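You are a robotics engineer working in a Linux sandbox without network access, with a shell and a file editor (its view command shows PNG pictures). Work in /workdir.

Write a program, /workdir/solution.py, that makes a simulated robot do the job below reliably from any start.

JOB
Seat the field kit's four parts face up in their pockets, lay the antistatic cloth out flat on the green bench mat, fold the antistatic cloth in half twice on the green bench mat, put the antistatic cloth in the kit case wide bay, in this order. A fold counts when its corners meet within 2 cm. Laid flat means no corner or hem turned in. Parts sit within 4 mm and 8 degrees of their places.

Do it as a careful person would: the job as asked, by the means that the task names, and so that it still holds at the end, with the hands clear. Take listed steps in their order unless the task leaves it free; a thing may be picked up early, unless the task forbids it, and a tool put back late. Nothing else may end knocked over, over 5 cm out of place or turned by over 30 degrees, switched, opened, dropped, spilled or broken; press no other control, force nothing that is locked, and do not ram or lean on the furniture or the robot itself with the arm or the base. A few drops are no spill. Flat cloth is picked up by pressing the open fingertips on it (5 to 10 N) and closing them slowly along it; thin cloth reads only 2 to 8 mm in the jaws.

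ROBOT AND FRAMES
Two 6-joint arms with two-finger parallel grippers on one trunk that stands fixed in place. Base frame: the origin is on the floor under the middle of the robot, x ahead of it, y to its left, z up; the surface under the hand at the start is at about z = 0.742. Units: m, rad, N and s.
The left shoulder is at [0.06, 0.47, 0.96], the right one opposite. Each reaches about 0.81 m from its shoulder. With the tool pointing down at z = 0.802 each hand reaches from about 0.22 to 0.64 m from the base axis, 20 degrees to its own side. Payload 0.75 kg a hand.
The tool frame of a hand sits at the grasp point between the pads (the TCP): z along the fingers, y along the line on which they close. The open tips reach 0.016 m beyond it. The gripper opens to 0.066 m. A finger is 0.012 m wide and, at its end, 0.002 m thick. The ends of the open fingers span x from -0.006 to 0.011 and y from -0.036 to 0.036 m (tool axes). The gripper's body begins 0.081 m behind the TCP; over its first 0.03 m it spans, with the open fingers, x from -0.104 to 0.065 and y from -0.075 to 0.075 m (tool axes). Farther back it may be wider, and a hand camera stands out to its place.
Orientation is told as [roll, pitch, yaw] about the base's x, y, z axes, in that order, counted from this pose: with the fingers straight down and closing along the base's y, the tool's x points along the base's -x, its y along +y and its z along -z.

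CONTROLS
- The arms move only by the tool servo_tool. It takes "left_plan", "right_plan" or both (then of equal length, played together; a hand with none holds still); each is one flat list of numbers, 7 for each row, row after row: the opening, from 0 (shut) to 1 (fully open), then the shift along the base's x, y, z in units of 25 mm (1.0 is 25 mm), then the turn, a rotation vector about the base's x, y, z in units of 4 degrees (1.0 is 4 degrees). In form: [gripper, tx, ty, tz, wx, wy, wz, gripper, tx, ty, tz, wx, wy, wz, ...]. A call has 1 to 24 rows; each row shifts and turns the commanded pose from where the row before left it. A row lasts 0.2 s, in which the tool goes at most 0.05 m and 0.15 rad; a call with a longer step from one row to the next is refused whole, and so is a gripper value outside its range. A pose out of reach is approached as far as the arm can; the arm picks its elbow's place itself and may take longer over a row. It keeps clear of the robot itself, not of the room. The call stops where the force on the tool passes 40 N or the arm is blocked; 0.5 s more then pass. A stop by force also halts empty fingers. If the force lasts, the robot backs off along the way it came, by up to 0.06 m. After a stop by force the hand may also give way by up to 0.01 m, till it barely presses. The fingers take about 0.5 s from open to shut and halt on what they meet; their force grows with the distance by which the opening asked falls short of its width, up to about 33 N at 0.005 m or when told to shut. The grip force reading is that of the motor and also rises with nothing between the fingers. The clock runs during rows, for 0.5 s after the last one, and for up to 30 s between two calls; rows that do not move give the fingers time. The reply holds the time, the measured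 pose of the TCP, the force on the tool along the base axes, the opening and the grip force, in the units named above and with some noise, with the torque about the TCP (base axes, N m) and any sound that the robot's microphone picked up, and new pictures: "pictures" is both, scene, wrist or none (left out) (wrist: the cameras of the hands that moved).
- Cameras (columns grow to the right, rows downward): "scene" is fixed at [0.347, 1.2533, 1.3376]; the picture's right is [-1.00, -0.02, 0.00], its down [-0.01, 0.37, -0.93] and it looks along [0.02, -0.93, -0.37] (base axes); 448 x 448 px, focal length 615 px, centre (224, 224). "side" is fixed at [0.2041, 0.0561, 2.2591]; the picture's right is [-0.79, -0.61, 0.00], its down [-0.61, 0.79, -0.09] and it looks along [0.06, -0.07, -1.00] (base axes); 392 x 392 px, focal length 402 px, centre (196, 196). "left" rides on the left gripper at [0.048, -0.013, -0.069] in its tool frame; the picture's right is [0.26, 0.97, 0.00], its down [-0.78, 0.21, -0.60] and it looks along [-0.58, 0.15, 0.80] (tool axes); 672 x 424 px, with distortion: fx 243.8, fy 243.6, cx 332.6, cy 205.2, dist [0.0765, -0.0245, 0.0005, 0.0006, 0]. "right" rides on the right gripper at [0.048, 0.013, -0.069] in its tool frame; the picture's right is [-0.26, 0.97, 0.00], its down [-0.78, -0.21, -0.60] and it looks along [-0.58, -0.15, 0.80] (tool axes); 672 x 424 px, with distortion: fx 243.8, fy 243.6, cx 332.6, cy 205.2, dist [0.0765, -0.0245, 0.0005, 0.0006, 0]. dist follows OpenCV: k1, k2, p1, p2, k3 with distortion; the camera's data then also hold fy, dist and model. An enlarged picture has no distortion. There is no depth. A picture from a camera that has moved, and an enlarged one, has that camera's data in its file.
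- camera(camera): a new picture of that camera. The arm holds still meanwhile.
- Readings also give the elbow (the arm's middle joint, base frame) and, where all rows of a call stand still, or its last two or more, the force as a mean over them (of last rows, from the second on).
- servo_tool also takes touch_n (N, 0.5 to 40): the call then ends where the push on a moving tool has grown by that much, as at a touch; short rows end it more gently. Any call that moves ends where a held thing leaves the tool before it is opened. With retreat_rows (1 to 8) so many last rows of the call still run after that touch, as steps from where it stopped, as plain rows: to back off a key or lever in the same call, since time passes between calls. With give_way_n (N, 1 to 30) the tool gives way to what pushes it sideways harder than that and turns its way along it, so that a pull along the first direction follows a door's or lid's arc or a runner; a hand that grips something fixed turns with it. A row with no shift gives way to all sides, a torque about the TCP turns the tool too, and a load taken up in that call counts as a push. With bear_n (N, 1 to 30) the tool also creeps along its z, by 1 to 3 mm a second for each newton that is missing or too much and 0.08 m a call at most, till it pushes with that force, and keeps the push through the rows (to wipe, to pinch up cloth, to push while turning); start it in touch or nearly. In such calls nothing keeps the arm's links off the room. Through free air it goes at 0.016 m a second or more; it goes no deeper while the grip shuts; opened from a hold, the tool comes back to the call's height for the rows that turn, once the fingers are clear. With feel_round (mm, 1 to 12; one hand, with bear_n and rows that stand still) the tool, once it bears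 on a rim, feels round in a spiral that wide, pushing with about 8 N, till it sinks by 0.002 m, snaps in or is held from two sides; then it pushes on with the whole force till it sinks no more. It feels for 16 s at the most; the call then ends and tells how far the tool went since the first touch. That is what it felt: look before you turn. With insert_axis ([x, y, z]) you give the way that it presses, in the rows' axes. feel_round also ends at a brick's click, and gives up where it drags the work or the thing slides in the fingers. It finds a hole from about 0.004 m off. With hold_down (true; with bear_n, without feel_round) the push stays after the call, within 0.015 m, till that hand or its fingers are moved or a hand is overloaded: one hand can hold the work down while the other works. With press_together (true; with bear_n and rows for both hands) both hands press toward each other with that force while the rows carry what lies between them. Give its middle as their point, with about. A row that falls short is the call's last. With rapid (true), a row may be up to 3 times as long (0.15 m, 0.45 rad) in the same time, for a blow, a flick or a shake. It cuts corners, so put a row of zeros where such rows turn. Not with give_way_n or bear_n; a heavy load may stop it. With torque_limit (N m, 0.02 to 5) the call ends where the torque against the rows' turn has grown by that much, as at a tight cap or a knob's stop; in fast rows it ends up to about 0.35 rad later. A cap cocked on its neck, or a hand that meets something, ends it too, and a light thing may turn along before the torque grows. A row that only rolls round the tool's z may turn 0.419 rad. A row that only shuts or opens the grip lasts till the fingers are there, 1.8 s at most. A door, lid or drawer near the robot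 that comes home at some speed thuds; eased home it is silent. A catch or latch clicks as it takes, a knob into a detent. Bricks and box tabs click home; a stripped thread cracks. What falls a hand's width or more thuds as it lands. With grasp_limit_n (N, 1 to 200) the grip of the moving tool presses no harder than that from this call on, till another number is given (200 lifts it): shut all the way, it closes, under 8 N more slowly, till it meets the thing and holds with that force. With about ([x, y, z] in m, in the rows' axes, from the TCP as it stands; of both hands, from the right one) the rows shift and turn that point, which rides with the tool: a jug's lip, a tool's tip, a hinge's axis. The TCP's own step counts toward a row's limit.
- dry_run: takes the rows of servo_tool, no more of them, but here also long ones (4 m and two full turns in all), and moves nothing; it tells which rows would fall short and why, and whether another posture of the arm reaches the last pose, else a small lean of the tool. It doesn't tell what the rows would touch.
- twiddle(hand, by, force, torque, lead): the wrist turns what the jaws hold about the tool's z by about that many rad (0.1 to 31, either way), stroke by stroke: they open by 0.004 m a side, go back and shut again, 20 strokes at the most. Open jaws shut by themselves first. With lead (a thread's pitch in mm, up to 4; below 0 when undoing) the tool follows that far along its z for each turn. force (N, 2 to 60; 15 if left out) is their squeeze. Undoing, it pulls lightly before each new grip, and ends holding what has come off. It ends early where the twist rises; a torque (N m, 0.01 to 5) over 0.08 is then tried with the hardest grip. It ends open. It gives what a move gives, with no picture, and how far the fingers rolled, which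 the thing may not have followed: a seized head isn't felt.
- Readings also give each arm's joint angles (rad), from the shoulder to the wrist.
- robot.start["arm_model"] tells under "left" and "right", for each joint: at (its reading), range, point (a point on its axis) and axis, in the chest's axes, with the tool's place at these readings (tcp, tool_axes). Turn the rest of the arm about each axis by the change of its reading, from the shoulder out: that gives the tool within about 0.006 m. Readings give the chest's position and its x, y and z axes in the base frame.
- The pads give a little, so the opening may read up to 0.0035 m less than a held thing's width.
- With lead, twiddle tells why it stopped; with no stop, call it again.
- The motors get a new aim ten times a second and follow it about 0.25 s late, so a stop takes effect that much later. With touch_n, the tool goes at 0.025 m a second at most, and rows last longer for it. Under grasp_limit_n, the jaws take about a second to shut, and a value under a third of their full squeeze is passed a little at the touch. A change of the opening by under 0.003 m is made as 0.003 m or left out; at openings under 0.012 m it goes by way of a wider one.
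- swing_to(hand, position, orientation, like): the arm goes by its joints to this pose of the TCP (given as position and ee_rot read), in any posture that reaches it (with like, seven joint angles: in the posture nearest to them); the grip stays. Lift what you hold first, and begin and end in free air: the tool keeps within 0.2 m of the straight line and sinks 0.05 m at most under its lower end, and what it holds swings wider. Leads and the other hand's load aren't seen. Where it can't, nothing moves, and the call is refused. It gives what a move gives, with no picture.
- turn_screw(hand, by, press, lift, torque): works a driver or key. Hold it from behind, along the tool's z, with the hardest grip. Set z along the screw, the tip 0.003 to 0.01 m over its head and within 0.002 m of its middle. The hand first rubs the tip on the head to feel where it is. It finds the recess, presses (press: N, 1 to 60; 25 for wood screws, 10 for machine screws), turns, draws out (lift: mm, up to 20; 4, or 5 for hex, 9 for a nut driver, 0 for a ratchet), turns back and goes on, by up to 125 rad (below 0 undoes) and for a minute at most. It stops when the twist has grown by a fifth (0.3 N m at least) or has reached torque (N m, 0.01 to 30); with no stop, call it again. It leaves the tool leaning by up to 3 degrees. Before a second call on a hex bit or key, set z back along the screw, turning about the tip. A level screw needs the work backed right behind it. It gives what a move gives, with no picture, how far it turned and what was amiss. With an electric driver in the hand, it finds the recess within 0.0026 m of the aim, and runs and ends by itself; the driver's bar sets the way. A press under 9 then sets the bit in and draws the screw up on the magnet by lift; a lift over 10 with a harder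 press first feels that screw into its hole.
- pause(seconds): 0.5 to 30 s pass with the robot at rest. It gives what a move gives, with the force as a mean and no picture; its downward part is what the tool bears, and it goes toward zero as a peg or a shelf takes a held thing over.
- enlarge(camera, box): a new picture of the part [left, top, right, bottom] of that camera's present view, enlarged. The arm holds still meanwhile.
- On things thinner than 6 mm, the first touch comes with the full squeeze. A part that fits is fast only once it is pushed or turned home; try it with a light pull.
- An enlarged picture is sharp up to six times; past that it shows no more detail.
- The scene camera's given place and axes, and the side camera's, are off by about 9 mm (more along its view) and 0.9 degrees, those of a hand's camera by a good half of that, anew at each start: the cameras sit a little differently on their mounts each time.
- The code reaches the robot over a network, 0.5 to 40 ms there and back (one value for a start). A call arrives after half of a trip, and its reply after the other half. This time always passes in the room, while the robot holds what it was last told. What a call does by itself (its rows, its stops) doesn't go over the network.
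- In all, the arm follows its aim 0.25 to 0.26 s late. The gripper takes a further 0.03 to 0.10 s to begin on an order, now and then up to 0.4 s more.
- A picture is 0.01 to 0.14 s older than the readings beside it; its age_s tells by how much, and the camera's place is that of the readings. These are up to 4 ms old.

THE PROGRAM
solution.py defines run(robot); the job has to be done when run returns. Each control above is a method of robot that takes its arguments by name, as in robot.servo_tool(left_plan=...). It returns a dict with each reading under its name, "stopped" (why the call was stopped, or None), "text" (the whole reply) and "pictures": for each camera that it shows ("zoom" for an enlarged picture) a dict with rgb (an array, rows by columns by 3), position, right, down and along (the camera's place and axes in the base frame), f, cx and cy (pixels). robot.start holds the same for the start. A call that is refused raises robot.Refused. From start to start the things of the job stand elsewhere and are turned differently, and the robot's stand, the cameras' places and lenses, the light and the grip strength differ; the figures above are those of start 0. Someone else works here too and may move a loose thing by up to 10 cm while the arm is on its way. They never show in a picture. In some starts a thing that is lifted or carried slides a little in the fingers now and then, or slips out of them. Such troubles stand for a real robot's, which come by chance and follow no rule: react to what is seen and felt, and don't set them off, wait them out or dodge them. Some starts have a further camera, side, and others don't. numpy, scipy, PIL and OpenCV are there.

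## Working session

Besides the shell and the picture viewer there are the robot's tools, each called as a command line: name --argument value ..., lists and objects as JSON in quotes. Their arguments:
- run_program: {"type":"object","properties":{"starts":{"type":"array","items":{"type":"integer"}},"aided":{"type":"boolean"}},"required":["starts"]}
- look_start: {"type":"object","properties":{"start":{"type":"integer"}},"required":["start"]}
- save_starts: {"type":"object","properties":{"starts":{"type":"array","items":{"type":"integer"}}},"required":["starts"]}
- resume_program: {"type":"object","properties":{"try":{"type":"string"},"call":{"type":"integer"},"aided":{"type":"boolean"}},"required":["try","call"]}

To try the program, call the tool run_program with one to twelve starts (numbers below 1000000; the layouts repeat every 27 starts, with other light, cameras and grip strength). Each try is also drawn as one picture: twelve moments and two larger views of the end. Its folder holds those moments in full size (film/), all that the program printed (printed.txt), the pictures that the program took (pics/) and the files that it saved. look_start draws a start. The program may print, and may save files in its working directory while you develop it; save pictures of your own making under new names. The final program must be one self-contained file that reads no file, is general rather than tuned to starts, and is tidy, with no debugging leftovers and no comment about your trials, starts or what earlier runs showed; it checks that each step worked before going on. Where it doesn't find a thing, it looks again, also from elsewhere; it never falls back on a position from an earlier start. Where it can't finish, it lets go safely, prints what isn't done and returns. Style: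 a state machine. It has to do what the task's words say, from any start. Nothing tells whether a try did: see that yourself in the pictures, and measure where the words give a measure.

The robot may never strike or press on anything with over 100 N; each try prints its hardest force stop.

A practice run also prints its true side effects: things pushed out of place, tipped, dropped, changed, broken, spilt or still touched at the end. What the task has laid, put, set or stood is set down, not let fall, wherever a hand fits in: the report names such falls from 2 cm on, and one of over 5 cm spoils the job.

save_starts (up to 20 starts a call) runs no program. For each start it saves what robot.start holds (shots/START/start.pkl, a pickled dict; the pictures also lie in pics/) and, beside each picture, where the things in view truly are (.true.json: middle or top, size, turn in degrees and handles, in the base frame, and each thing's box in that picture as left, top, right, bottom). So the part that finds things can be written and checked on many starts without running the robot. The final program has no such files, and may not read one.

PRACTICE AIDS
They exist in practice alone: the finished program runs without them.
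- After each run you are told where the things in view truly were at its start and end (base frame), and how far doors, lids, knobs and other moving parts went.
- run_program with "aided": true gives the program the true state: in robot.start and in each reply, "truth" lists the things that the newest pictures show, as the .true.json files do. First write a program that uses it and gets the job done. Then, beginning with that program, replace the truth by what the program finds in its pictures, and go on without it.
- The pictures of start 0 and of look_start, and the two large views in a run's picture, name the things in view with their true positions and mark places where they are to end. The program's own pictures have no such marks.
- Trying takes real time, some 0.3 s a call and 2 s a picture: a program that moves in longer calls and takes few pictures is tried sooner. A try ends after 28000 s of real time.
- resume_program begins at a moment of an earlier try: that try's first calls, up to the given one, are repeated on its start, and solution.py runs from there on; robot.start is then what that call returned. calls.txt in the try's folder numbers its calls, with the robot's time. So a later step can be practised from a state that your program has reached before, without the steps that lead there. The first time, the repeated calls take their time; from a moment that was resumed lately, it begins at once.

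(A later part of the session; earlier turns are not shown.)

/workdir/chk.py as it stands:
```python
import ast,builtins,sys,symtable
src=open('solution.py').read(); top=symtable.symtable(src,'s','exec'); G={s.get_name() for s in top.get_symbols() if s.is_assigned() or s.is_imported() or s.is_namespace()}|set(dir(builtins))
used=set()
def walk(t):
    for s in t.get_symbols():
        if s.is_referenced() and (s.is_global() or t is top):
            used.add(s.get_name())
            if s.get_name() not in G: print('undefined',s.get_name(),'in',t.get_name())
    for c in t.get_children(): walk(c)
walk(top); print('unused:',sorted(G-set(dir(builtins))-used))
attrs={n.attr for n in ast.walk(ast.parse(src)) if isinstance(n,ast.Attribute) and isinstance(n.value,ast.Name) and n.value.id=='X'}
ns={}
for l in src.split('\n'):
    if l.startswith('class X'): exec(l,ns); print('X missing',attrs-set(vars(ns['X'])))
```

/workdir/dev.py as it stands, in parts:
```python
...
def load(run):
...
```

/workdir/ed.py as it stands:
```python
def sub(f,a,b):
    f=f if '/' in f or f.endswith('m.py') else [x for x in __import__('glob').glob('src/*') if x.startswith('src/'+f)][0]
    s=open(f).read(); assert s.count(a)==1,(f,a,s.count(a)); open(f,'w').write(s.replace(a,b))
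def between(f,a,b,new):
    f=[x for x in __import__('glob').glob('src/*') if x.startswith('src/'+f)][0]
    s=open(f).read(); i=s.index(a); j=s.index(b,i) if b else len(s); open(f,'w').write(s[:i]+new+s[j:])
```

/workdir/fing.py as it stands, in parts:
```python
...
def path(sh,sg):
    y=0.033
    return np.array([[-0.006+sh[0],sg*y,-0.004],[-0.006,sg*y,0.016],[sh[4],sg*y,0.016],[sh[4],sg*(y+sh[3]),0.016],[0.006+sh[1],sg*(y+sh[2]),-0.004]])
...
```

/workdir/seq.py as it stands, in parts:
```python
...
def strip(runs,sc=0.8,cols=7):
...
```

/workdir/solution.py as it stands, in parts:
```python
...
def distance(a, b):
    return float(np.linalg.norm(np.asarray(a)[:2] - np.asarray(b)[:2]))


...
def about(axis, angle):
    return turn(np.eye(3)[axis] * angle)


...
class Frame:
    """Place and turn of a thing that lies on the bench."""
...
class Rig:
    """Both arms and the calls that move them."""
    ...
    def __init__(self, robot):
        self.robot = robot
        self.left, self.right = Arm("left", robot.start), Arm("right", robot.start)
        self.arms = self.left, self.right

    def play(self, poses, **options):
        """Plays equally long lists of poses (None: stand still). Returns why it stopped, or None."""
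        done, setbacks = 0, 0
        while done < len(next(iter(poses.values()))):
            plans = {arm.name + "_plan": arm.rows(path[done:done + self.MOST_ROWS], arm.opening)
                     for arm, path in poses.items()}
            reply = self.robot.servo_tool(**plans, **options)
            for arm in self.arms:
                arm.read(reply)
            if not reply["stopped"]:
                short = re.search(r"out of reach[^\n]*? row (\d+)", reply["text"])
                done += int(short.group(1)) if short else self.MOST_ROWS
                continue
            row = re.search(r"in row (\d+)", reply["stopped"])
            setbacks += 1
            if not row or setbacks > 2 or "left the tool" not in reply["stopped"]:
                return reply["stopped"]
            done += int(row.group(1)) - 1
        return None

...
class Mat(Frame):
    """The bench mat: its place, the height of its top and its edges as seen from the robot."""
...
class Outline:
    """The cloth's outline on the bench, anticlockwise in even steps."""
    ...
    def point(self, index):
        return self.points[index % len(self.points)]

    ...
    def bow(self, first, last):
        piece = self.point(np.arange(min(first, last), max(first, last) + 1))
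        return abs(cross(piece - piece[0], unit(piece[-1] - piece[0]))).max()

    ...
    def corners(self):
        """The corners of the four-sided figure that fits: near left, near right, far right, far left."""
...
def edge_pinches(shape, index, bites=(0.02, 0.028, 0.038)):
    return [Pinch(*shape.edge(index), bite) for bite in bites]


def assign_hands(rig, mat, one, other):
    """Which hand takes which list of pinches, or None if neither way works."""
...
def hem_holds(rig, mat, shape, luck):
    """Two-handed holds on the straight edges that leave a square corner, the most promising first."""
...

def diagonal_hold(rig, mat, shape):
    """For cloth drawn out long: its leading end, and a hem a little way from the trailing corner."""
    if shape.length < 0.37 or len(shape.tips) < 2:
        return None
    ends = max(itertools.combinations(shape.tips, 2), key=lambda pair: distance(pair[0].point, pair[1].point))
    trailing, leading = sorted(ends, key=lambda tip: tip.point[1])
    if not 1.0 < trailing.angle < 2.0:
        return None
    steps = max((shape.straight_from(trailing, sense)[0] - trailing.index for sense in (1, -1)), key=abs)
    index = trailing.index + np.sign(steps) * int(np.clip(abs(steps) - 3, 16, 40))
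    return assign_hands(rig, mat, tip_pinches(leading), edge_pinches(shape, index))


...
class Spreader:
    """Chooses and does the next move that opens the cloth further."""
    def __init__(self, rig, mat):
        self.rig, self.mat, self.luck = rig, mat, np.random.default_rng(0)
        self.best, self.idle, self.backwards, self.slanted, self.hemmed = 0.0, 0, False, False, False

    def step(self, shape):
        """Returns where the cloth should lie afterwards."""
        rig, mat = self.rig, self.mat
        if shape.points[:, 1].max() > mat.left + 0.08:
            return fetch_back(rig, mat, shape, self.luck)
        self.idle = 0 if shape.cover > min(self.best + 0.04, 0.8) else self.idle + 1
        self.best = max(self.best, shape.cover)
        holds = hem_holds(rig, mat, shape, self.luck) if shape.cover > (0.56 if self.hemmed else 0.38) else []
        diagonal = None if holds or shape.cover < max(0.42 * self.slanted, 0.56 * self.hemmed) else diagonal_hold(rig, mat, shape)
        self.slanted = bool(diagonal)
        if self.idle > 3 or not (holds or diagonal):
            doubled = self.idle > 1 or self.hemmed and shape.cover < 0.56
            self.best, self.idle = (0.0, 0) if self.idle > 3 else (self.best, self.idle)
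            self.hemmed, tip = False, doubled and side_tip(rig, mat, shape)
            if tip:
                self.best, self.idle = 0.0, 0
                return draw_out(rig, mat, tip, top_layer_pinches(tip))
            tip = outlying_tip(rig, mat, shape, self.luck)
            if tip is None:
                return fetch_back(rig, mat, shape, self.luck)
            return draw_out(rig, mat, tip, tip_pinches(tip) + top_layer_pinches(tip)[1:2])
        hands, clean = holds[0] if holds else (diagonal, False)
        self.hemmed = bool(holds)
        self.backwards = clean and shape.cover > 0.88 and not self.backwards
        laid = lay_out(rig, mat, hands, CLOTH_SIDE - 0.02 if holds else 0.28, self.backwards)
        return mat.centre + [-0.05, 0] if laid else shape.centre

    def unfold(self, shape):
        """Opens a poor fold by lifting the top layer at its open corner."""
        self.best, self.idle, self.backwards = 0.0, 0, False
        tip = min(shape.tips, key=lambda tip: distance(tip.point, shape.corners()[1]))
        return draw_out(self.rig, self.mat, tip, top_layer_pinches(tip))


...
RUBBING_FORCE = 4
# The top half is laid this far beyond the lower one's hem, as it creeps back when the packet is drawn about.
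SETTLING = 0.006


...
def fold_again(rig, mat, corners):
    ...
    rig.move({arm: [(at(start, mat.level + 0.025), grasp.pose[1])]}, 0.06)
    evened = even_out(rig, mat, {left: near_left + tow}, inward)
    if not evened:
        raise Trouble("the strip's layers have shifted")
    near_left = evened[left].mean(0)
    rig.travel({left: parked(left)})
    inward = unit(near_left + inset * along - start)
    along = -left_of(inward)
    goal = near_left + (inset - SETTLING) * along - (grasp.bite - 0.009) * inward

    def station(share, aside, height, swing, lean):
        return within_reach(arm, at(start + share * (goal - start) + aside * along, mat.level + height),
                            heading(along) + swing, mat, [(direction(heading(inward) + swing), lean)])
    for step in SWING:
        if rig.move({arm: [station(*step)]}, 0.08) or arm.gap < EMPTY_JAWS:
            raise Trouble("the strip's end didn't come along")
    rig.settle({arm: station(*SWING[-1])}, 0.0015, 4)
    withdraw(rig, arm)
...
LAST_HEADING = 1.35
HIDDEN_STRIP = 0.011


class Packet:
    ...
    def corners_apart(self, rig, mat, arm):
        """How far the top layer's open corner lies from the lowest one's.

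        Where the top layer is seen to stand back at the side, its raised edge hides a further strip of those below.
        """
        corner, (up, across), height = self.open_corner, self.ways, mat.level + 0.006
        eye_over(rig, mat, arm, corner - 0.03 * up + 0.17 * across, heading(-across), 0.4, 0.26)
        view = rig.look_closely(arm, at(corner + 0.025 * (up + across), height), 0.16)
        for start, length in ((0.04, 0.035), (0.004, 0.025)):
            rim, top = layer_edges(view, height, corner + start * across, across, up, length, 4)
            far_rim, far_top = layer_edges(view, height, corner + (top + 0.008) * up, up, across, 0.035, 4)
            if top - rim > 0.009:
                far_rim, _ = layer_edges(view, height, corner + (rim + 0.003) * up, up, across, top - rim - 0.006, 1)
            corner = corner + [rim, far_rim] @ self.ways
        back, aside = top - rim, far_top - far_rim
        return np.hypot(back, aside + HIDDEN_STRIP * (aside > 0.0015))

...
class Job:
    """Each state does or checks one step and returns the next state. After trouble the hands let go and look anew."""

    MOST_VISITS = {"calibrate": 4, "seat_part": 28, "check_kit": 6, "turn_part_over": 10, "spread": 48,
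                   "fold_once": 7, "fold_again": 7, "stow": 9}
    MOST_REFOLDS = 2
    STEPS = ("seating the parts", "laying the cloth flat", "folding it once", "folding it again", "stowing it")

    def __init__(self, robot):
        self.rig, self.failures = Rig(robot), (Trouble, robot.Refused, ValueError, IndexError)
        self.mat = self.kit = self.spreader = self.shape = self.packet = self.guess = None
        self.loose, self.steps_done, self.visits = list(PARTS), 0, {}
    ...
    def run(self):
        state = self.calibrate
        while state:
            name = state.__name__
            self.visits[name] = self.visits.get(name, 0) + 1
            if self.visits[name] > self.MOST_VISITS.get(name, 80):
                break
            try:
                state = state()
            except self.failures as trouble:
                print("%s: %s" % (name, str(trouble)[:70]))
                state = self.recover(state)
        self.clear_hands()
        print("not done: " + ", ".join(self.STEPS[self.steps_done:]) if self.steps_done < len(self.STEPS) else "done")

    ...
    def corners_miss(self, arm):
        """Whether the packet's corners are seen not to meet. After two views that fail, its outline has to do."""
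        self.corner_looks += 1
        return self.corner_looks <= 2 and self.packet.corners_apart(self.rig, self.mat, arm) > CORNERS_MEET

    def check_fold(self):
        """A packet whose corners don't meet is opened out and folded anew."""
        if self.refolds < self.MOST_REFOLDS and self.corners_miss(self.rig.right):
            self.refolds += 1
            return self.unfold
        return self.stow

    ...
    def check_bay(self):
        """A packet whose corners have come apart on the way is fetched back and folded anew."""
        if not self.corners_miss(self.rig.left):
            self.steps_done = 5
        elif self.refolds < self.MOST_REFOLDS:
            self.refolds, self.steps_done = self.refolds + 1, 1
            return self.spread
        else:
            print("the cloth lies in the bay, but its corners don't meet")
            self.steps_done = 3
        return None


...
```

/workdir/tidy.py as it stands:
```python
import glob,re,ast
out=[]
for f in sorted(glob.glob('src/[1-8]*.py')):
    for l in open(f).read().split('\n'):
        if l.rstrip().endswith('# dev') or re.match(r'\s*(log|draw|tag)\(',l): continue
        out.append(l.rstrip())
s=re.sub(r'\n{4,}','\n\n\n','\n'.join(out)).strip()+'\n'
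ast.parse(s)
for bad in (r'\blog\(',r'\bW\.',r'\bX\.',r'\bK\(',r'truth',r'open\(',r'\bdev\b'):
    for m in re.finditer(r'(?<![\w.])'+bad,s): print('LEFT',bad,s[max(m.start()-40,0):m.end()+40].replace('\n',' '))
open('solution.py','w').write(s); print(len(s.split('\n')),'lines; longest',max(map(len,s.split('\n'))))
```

View /workdir/v/a.png

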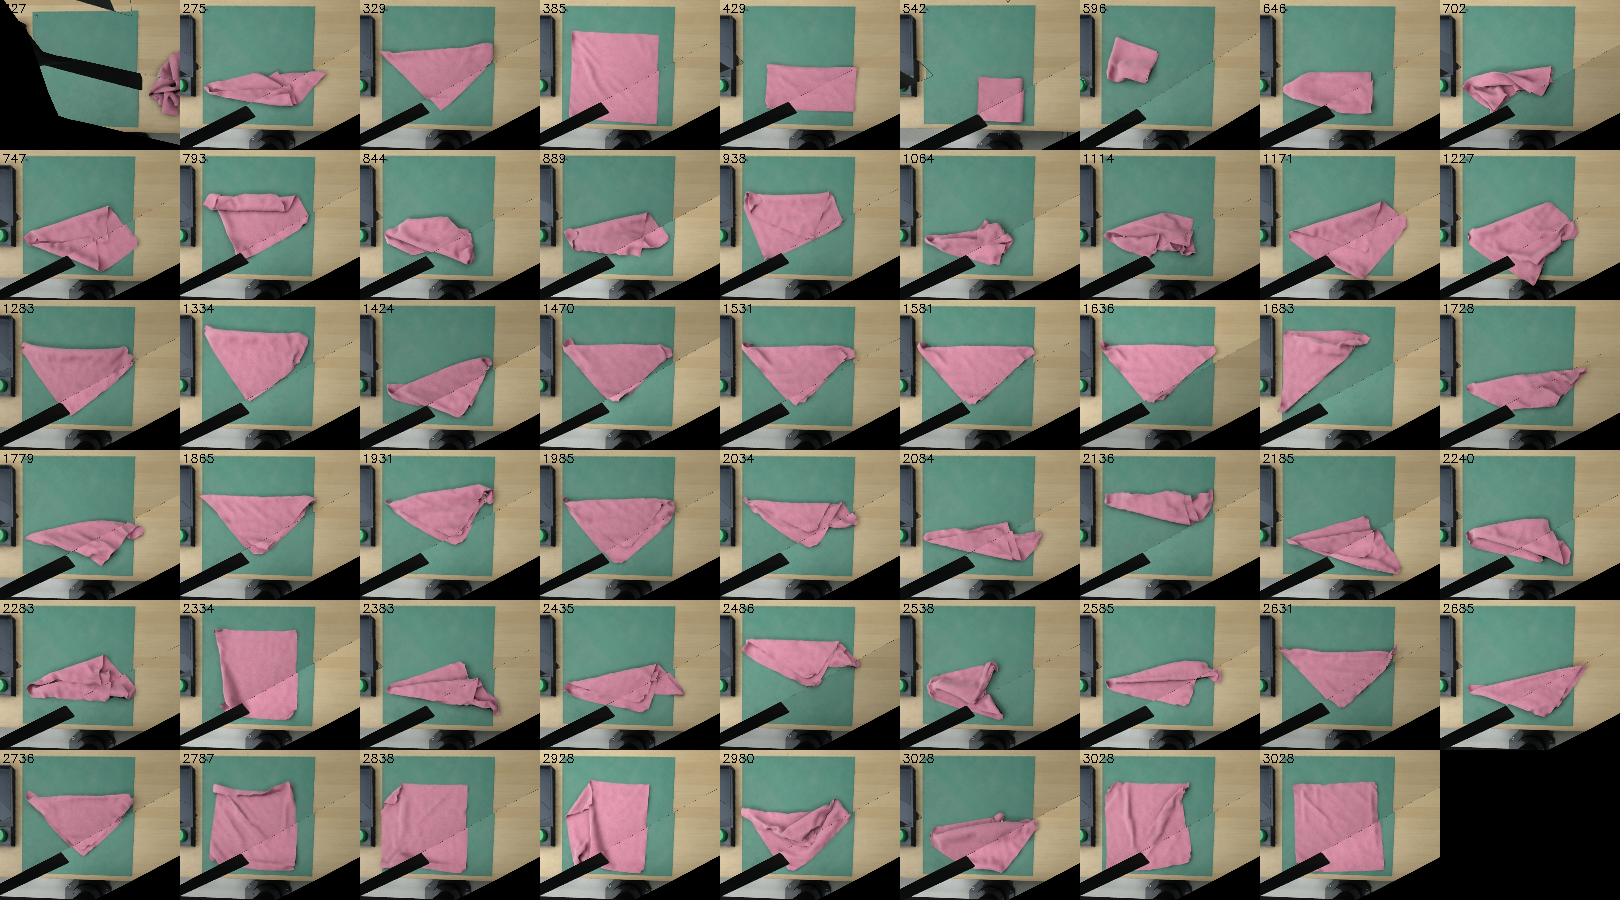

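```bash
cd /workdir; python ov.py 82 76; cp v/a.png v/b.png; python ov.py 83 77
```

```text
(no output)
```

View /workdir/v/b.png

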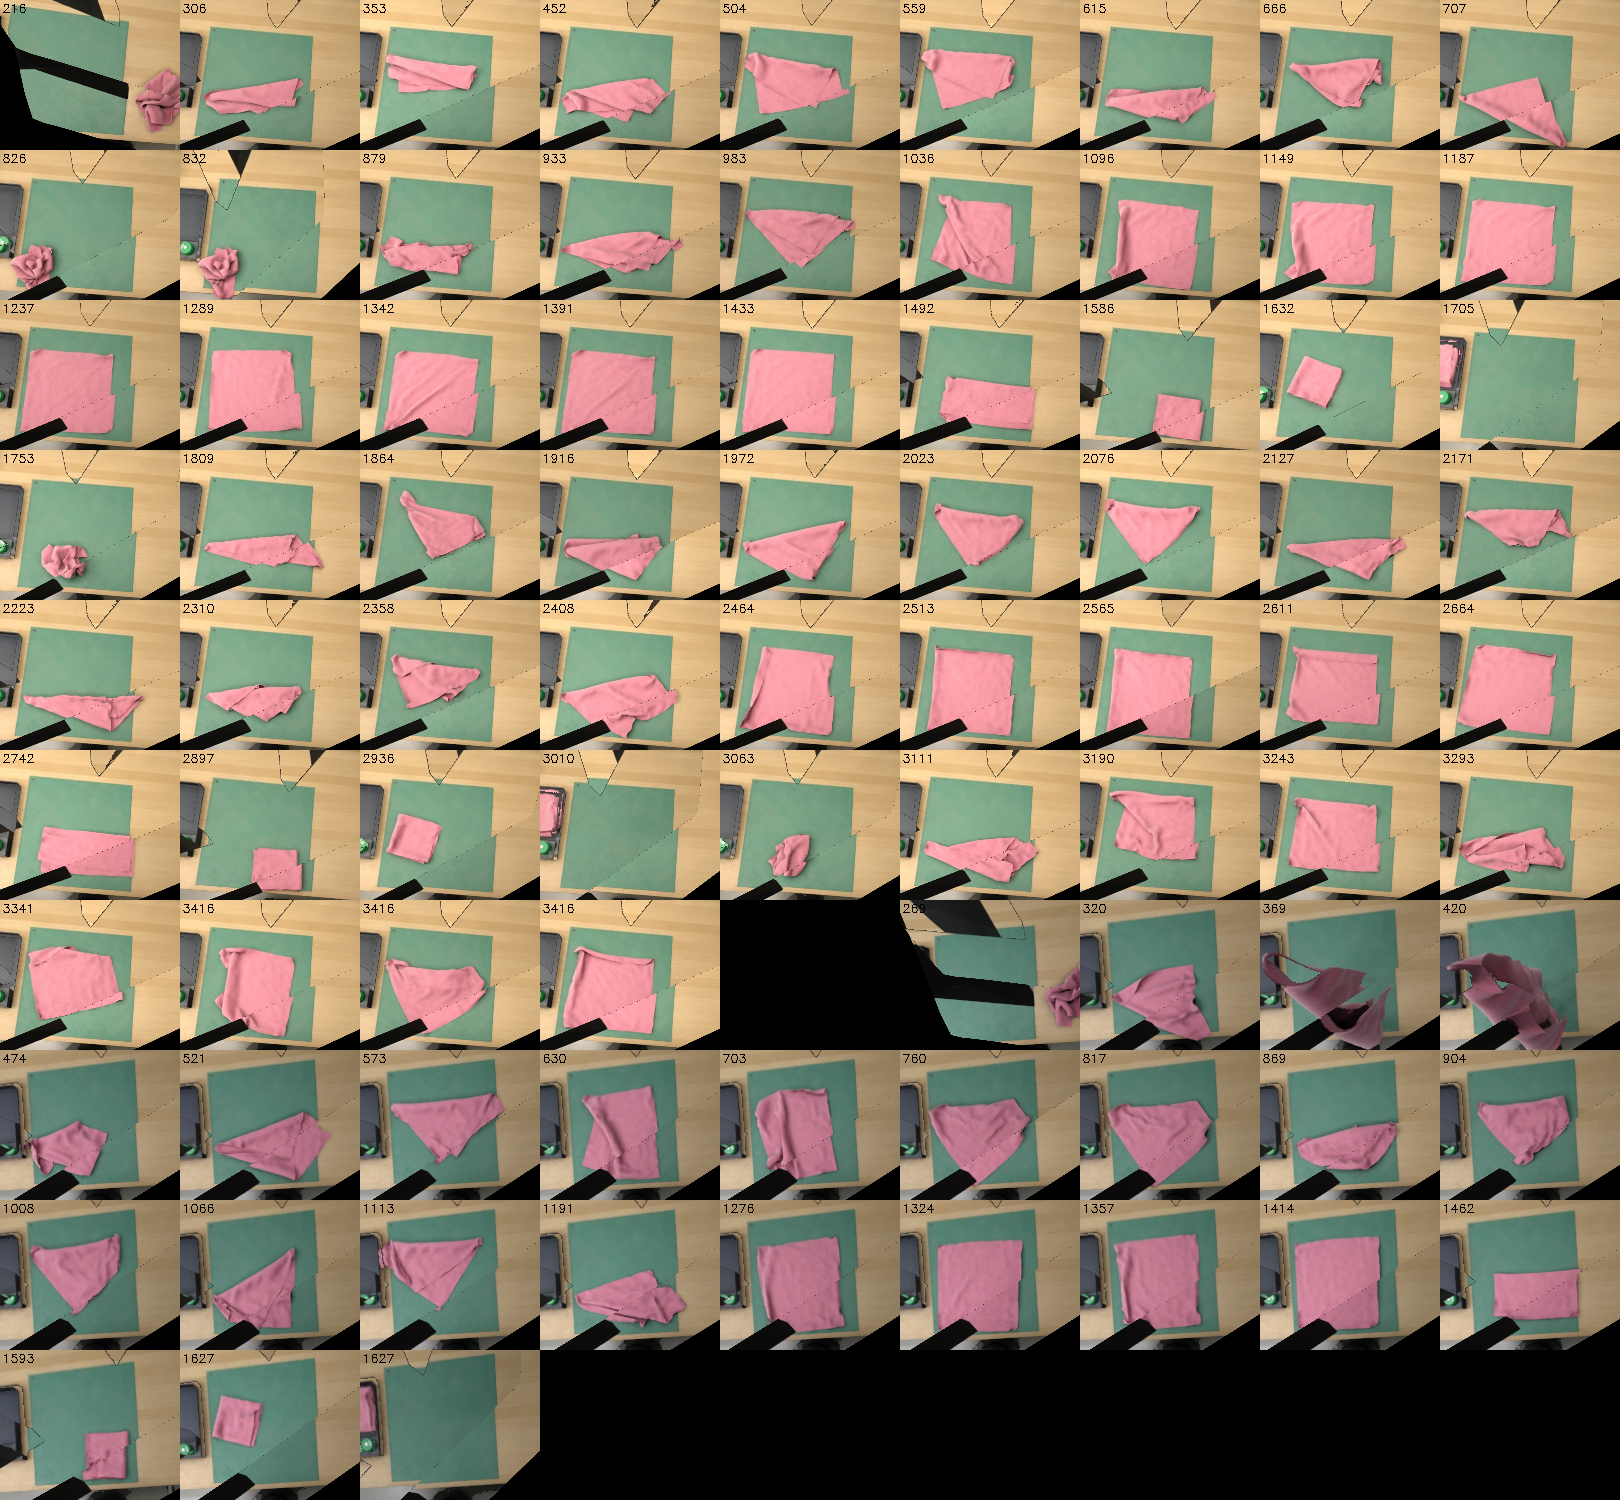

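View /workdir/v/a.png

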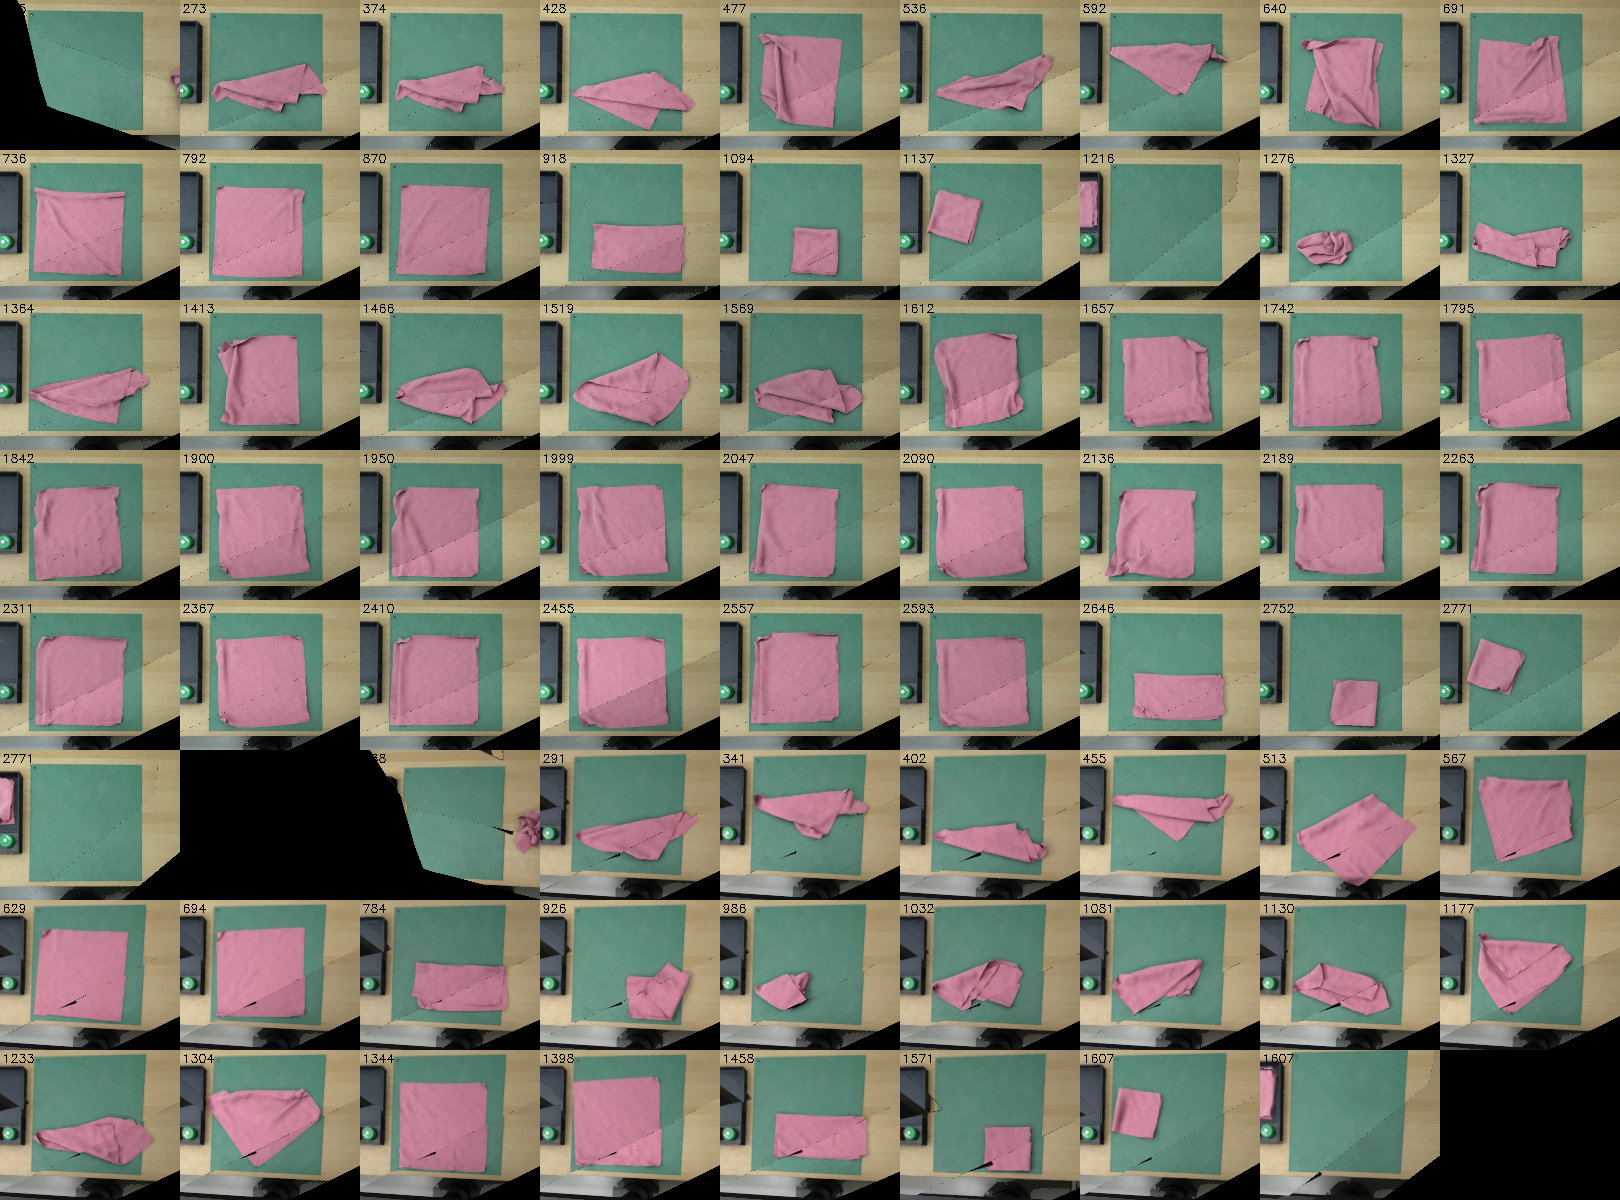

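```bash
cd /workdir; cat > zo.py <<'E'
import glob,re,cv2,numpy as np,json
ims=[]
for s in (82,83,85,76,77,78,79,80,84,86,87):
    F=sorted(glob.glob('runs/093_start%d/pics/*zoom*.png'%s),key=lambda f:int(re.search(r'(\d+)_',f.split('/')[-1]).group(1)))
    for k,f in enumerate(F):
        if k%2==0: continue
        im=cv2.imread(f); h,w=im.shape[:2]; im=cv2.resize(im[:,int(w*.12):int(w*.88)],(400,333),interpolation=cv2.INTER_AREA); cv2.putText(im,'%d %s'%(s,f.split('/')[-1][:4]),(3,18),0,0.6,(255,255,255),2); ims.append(im)
print(f,h,w)
while len(ims)%4: ims.append(ims[-1]*0)
cv2.imwrite('v/a.png',np.vstack([np.hstack(ims[k:k+4]) for k in range(0,len(ims),4)]))
E
python zo.py
```

```text
runs/093_start87/pics/790_zoom.png 422 672
```

View /workdir/v/a.png

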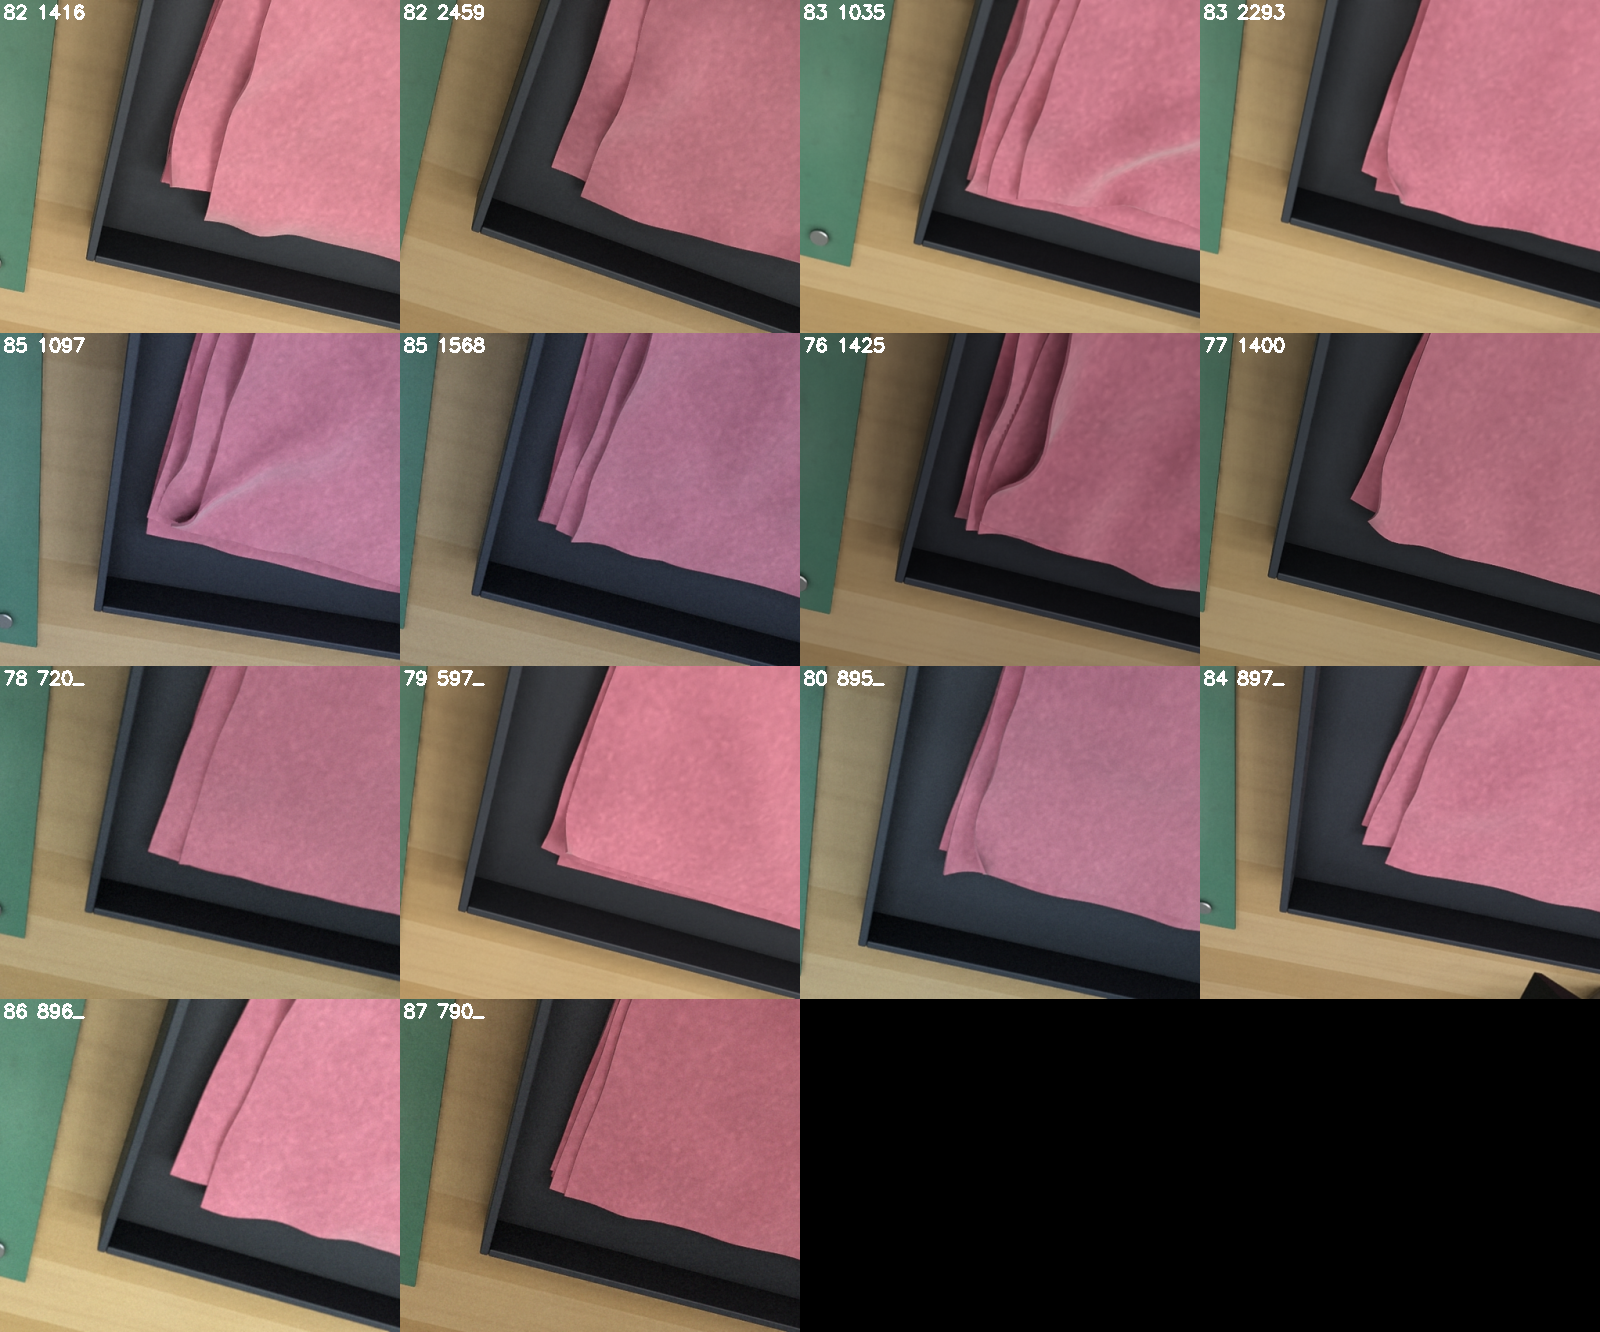

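```bash
cd /workdir; cat > t2.py <<'E'
import re,subprocess,numpy as np
for run,sts in (('092','63 64 65 66 67 68 69 71 72 73 74'),('088','52 53 54 55 56 57 58 59 60 61 62 70')):
  S=subprocess.run('python sy2.py %s %s'%(run,sts),shell=True,capture_output=True,text=True).stdout.strip().split('\n')
  for l in S:
    st=l.split()[0]; F=re.findall(r'F2 (\S+ \S+ \S+)',l); out=[]; cur={}; keep=None; P=[]
    for x in open('runs/%s_start%s/log.txt'%(run,st)):
        w=x.split()
        if len(w)<4: continue
        if w[2]=='layers': cur[w[3]]=np.array(re.search(r'\[(.*?)\]',x).group(1).split(),float)
        if w[2]=='overhang': keep={k:v[3]-v[1] for k,v in cur.items()}; P=[]
        if w[2]=='P' and keep: P.append('%.1f'%(float(w[8])*1e3))
        if w[2]=='RES' and w[3]=='F2' and keep: out.append('L%.0f R%.0f P%s'%(keep['left'],keep['right'],'/'.join(P))); keep=None
    print(st,' || '.join(a+' -> '+b for a,b in zip(out,F)))
E
python t2.py
```

```text
63 L0 R1 P2.8 -> 2,-6 -4,-4 2,-2
64 L0 R8 P2.7 -> 2,0 -2,3 5,3
65 L0 R8 P1.2/2.4 -> -2,9 3,-6 5,-1
66 L0 R4 P2.2 -> 1,-1 -1,-2 1,2
67 L0 R6 P1.8/3.3 -> -5,2 -1,-1 -23,4
68 L0 R8 P3.4 -> -3,0 -5,4 0,0 || L0 R8 P2.6 -> -2,3 -2,12 1,11
69 L0 R4 P2.2 -> 2,0 -2,8 6,8
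71 L0 R5 P2.4 -> 1,3 -2,6 4,2
72 L0 R6 P2.7 -> 3,-1 -9,14 -1,2 || L0 R7 P2.3 -> -3,-2 -2,2 -5,2
73 L0 R1 P2.7 -> -6,5 -8,2 -5,3
74 L0 R4 P2.2 -> -3,0 -7,1 -4,2 || L0 R4 P2.6 -> -1,3 1,0 0,7
52 L0 R6 P1.9/2.8 -> 0,1 8,1 11,1
53 L0 R4 P2.9 -> -1,0 0,-2 3,0
54 L0 R5 P2.7 -> -1,1 -3,3 3,2
55 L0 R4 P2.2 -> -3,-1 -4,-6 -1,-3
56 
57 
58 L0 R4 P2.9 -> -14,-3 -12,-8 -8,-7
59 
60 L0 R4 P2.8 -> 0,1 0,3 5,6
61 L0 R6 P2.7 -> -2,2 -3,3 1,1
62 L0 R0 P1.4/3.2 -> 0,-3 -10,13 -12,0
70 L0 R6 P2.9 -> -1,4 -5,2 -3,7
```

```bash
cd /workdir; cp -r src src_093; python - <<'E'
from ed import *
sub('70','''    goal = near_left + (inset - SETTLING) * along - (grasp.bite - 0.009) * inward
''','''    goal = near_left + (inset - PAST_HEM) * along - (grasp.bite - PAST_END) * inward
''')
sub('70','''# The top half is laid this far beyond the lower one's hem, as it creeps back when the packet is drawn about.
SETTLING = 0.006
''','''# The top half is aimed this far past the lower one's corner, as it creeps back when the packet is drawn about.
PAST_HEM, PAST_END = 0.005, 0.0135
''')
sub('70','HIDDEN_STRIP = 0.011\n','HIDDEN_STRIP = 0.009\nARCHING = 0.001\n')
sub('70','return np.hypot(back, aside + HIDDEN_STRIP * (aside > 0.0015))','return np.hypot(back - ARCHING, aside + HIDDEN_STRIP * (aside > 0.0015))')
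sub('60','''def diagonal_hold(rig, mat, shape):''','''def side_holds(rig, mat, shape):
    """For cloth that is mostly open but shows no clean corner: holds on its near and far sides, the straighter first."""
    holds, ends = [], [np.argmin(np.linalg.norm(shape.points - corner, axis=1)) for corner in shape.corners()]
    for first, last in (ends[:2], ends[2:]):
        first, last = first + 10, first + (last - first) % len(shape.points) - 10
        if distance(shape.point(first), shape.point(last)) > 0.2:
            hands = assign_hands(rig, mat, edge_pinches(shape, first), edge_pinches(shape, last))
            holds += [(shape.bow(first, last), hands)] if hands else []
    return [(hands, False) for _, hands in sorted(holds, key=lambda hold: hold[0])]


def diagonal_hold(rig, mat, shape):''')
sub('60','''        self.best, self.idle, self.backwards, self.slanted, self.hemmed = 0.0, 0, False, False, False
''','''        self.best, self.idle, self.backwards, self.hemmed = 0.0, 0, False, False
        self.slants = self.side_tries = 0
''')
between('60','''        diagonal = None if holds or shape.cover''','''            self.best, self.idle = (0.0, 0) if self.idle > 3''','''        if not holds and shape.cover > 0.7 and self.side_tries < 3:
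            holds, self.side_tries = side_holds(rig, mat, shape), self.side_tries + 1
        stuck = self.slants > 1 and not holds
        worth_a_slant = not holds and not stuck and shape.cover >= max(0.42 * self.slants, 0.56 * self.hemmed)
        diagonal = diagonal_hold(rig, mat, shape) if worth_a_slant else None
        self.slants = self.slants + 1 if diagonal else 0
        if self.idle > 3 or not (holds or diagonal):
            doubled = stuck or self.idle > 1 or self.hemmed and shape.cover < 0.56
            self.slants = self.side_tries = 0
''')
sub('60','''        self.best, self.idle, self.backwards = 0.0, 0, False
        tip = min''','''        self.best, self.idle, self.backwards, self.side_tries = 0.0, 0, False, 0
        tip = min''')
sub('30','''        self.arms = self.left, self.right
''','''        self.arms, self.clock = (self.left, self.right), robot.start["time"]

    def read(self, reply):
        self.clock = reply["time"]
        for arm in self.arms:
            arm.read(reply)
''')
sub('30','''            for arm in self.arms:
                arm.read(reply)
            if not reply''','''            self.read(reply)
            if not reply''')
sub('30','''        for arm in self.arms:
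            arm.read(reply)
        for arm, rows in steps''','''        self.read(reply)
        for arm, rows in steps''')
between('80','    MOST_VISITS =','    STEPS =','''    MOST_VISITS = {"calibrate": 4, "seat_part": 28, "check_kit": 6, "turn_part_over": 10, "check_cloth": 200,
                   "fold_once": 8, "fold_again": 8, "stow": 9}
    MOST_REFOLDS = 2
    # After this time on the robot's clock, cloth that isn't flat yet is left as it is.
    PATIENCE = 1750
''')
sub('80','''            if self.visits[name] > self.MOST_VISITS.get(name, 80):
''','''            if self.visits[name] > self.MOST_VISITS.get(name, np.inf) or (name == "spread" and self.rig.clock > self.PATIENCE):
''')
sub('80','''    def check_fold(self):''','''    def may_refold(self):
        return self.refolds < self.MOST_REFOLDS and self.rig.clock < self.PATIENCE - 300

    def check_fold(self):''')
sub('80','if self.refolds < self.MOST_REFOLDS and self.corners_miss(self.rig.right)','if self.may_refold() and self.corners_miss(self.rig.right)')
sub('80','elif self.refolds < self.MOST_REFOLDS:','elif self.may_refold():')
E
python tidy.py; python chk.py; sed -n '/^class Spreader/,/def unfold/p' solution.py
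cat > t2.py <<'E'
import dev,pickle,glob,json,re,numpy as np,cv2
import solution as S
L,rig0,V,extra=dev.load('092_start63')
class R:
    Refused=RuntimeError
    start=pickle.load(open('shots/63/start.pkl','rb')) if __import__('os').path.exists('shots/63/start.pkl') else L[0][2]
rig=S.Rig(R()); print(rig.clock, 'time' in L[515][2])
for a in rig.arms: a.offsets,a.mount,a.gains=extra[a.name][:3]; a.read(L[515][2])
ims=[]
for run,ts,my in ((81,(2334,2928,2787),-0.09),(82,(3243,3341,1036),-0.09),(83,(477,1413,640,1612),-0.14),(76,(703,630),-0.09)):
    d='runs/093_start%d/'%run
    T={int(l.split()[0]):float(l.split()[1]) for l in open(d+'calls.txt') if l.split()[0].isdigit()}
    P=sorted((int(re.search(r'(\d+)_',f.split('/')[-1]).group(1)),f) for f in glob.glob(d+'pics/*t.json'))
    mat=S.Mat(0.5,my,0,0.742); mat.case=S.Frame(0.528,my+0.362,0)
    for t in ts:
        k=min(range(len(P)),key=lambda k:abs(T.get(P[k][0],1e9)-t-0.5)); best=None
        for i,g in P[k-2:k+1]:
            j=json.load(open(g)); im=cv2.imread(g[:-4]+'png'); n=300
            X,Y=np.meshgrid(0.8-np.arange(n)*0.002,my+0.3-np.arange(n)*0.002,indexing='ij')
            p=np.stack([X,Y,np.full_like(X,0.745)],-1)-j['position']; c=p@np.array([j['right'],j['down'],j['along']]).T
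            u=c[...,:2]/np.maximum(c[...,2:],0.05); r2=(u**2).sum(-1,keepdims=True); u=u*(1+0.0765*r2-0.0245*np.minimum(r2,2)**2)
            m=(u*j['f']+[j['cx'],j['cy']]).astype(np.float32); o=cv2.remap(im,m[...,0],m[...,1],cv2.INTER_LINEAR)
            f=o.astype(float); mask=(f[...,2]>1.2*f[...,1])&(f[...,0]>0.95*f[...,1])&(f[...,2]>70)
            if best is None or mask.sum()>best[0].sum(): best=mask,o
        mask,o=best; c=max(cv2.findContours(mask.astype(np.uint8),0,1)[0],key=len)[:,0]
        pts=np.stack([0.8-c[:,1]*0.002,my+0.3-c[:,0]*0.002],1); sh=np.array([0.45,my+0.03])-pts.mean(0); shape=S.Outline(pts+sh)
        h=S.hem_holds(rig,mat,shape,np.random.default_rng(0)); s=S.side_holds(rig,mat,shape); print(run,t,'%.2f'%shape.cover,len(h),len(s))
        o=o.copy()
        for n_,(hands,_) in enumerate(s):
            for a,ps in hands.items():
                q=[(int((my+0.3-e[1]+sh[1])/0.002),int((0.8-e[0]+sh[0])/0.002)) for e in (ps[0].edge,ps[0].edge+0.02*ps[0].inward)]; cv2.line(o,*q,(0,255,255) if n_==0 else (255,0,0),2)
        ims.append(o)
        S.lay_out=lambda *a:print('  lay') or True; S.draw_out=lambda *a:print('  draw'); S.Spreader(rig,mat).step(shape)
cv2.imwrite('v/a.png',np.vstack([np.hstack(ims[k:k+4]) for k in range(0,12,4)]))
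E
timeout 150 python t2.py
```

```text
2214 lines; longest 147
unused: ['run']
class Spreader:
    """Chooses and does the next move that opens the cloth further."""

    def __init__(self, rig, mat):
        self.rig, self.mat, self.luck = rig, mat, np.random.default_rng(0)
        self.best, self.idle, self.backwards, self.hemmed = 0.0, 0, False, False
        self.slants = self.side_tries = 0

    def step(self, shape):
        """Returns where the cloth should lie afterwards."""
        rig, mat = self.rig, self.mat
        if shape.points[:, 1].max() > mat.left + 0.08:
            return fetch_back(rig, mat, shape, self.luck)
        self.idle = 0 if shape.cover > min(self.best + 0.04, 0.8) else self.idle + 1
        self.best = max(self.best, shape.cover)
        holds = hem_holds(rig, mat, shape, self.luck) if shape.cover > (0.56 if self.hemmed else 0.38) else []
        if not holds and shape.cover > 0.7 and self.side_tries < 3:
            holds, self.side_tries = side_holds(rig, mat, shape), self.side_tries + 1
        stuck = self.slants > 1 and not holds
        worth_a_slant = not holds and not stuck and shape.cover >= max(0.42 * self.slants, 0.56 * self.hemmed)
        diagonal = diagonal_hold(rig, mat, shape) if worth_a_slant else None
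        self.slants = self.slants + 1 if diagonal else 0
        if self.idle > 3 or not (holds or diagonal):
            doubled = stuck or self.idle > 1 or self.hemmed and shape.cover < 0.56
            self.slants = self.side_tries = 0
            self.best, self.idle = (0.0, 0) if self.idle > 3 else (self.best, self.idle)
            self.hemmed, tip = False, doubled and side_tip(rig, mat, shape)
            if tip:
                self.best, self.idle = 0.0, 0
                return draw_out(rig, mat, tip, top_layer_pinches(tip))
            tip = outlying_tip(rig, mat, shape, self.luck)
            if tip is None:
                return fetch_back(rig, mat, shape, self.luck)
            return draw_out(rig, mat, tip, tip_pinches(tip) + top_layer_pinches(tip)[1:2])
        hands, clean = holds[0] if holds else (diagonal, False)
        self.hemmed = bool(holds)
        self.backwards = clean and shape.cover > 0.88 and not self.backwards
        laid = lay_out(rig, mat, hands, CLOTH_SIDE - 0.02 if holds else 0.28, self.backwards)
        return mat.centre + [-0.05, 0] if laid else shape.centre

    def unfold(self, shape):
0.0 True
81 2334 0.79 3 1
  lay
81 2928 0.82 0 1
  lay
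81 2787 0.83 0 2
  lay
82 3243 0.82 1 2
  lay
82 3341 0.77 3 2
  lay
82 1036 0.76 1 1
  lay
83 477 0.75 1 0
  lay
83 1413 0.78 1 1
  lay
83 640 0.67 0 1
  lay
83 1612 0.81 1 1
  lay
76 703 0.75 0 1
  lay
76 630 0.73 2 2
  lay
```

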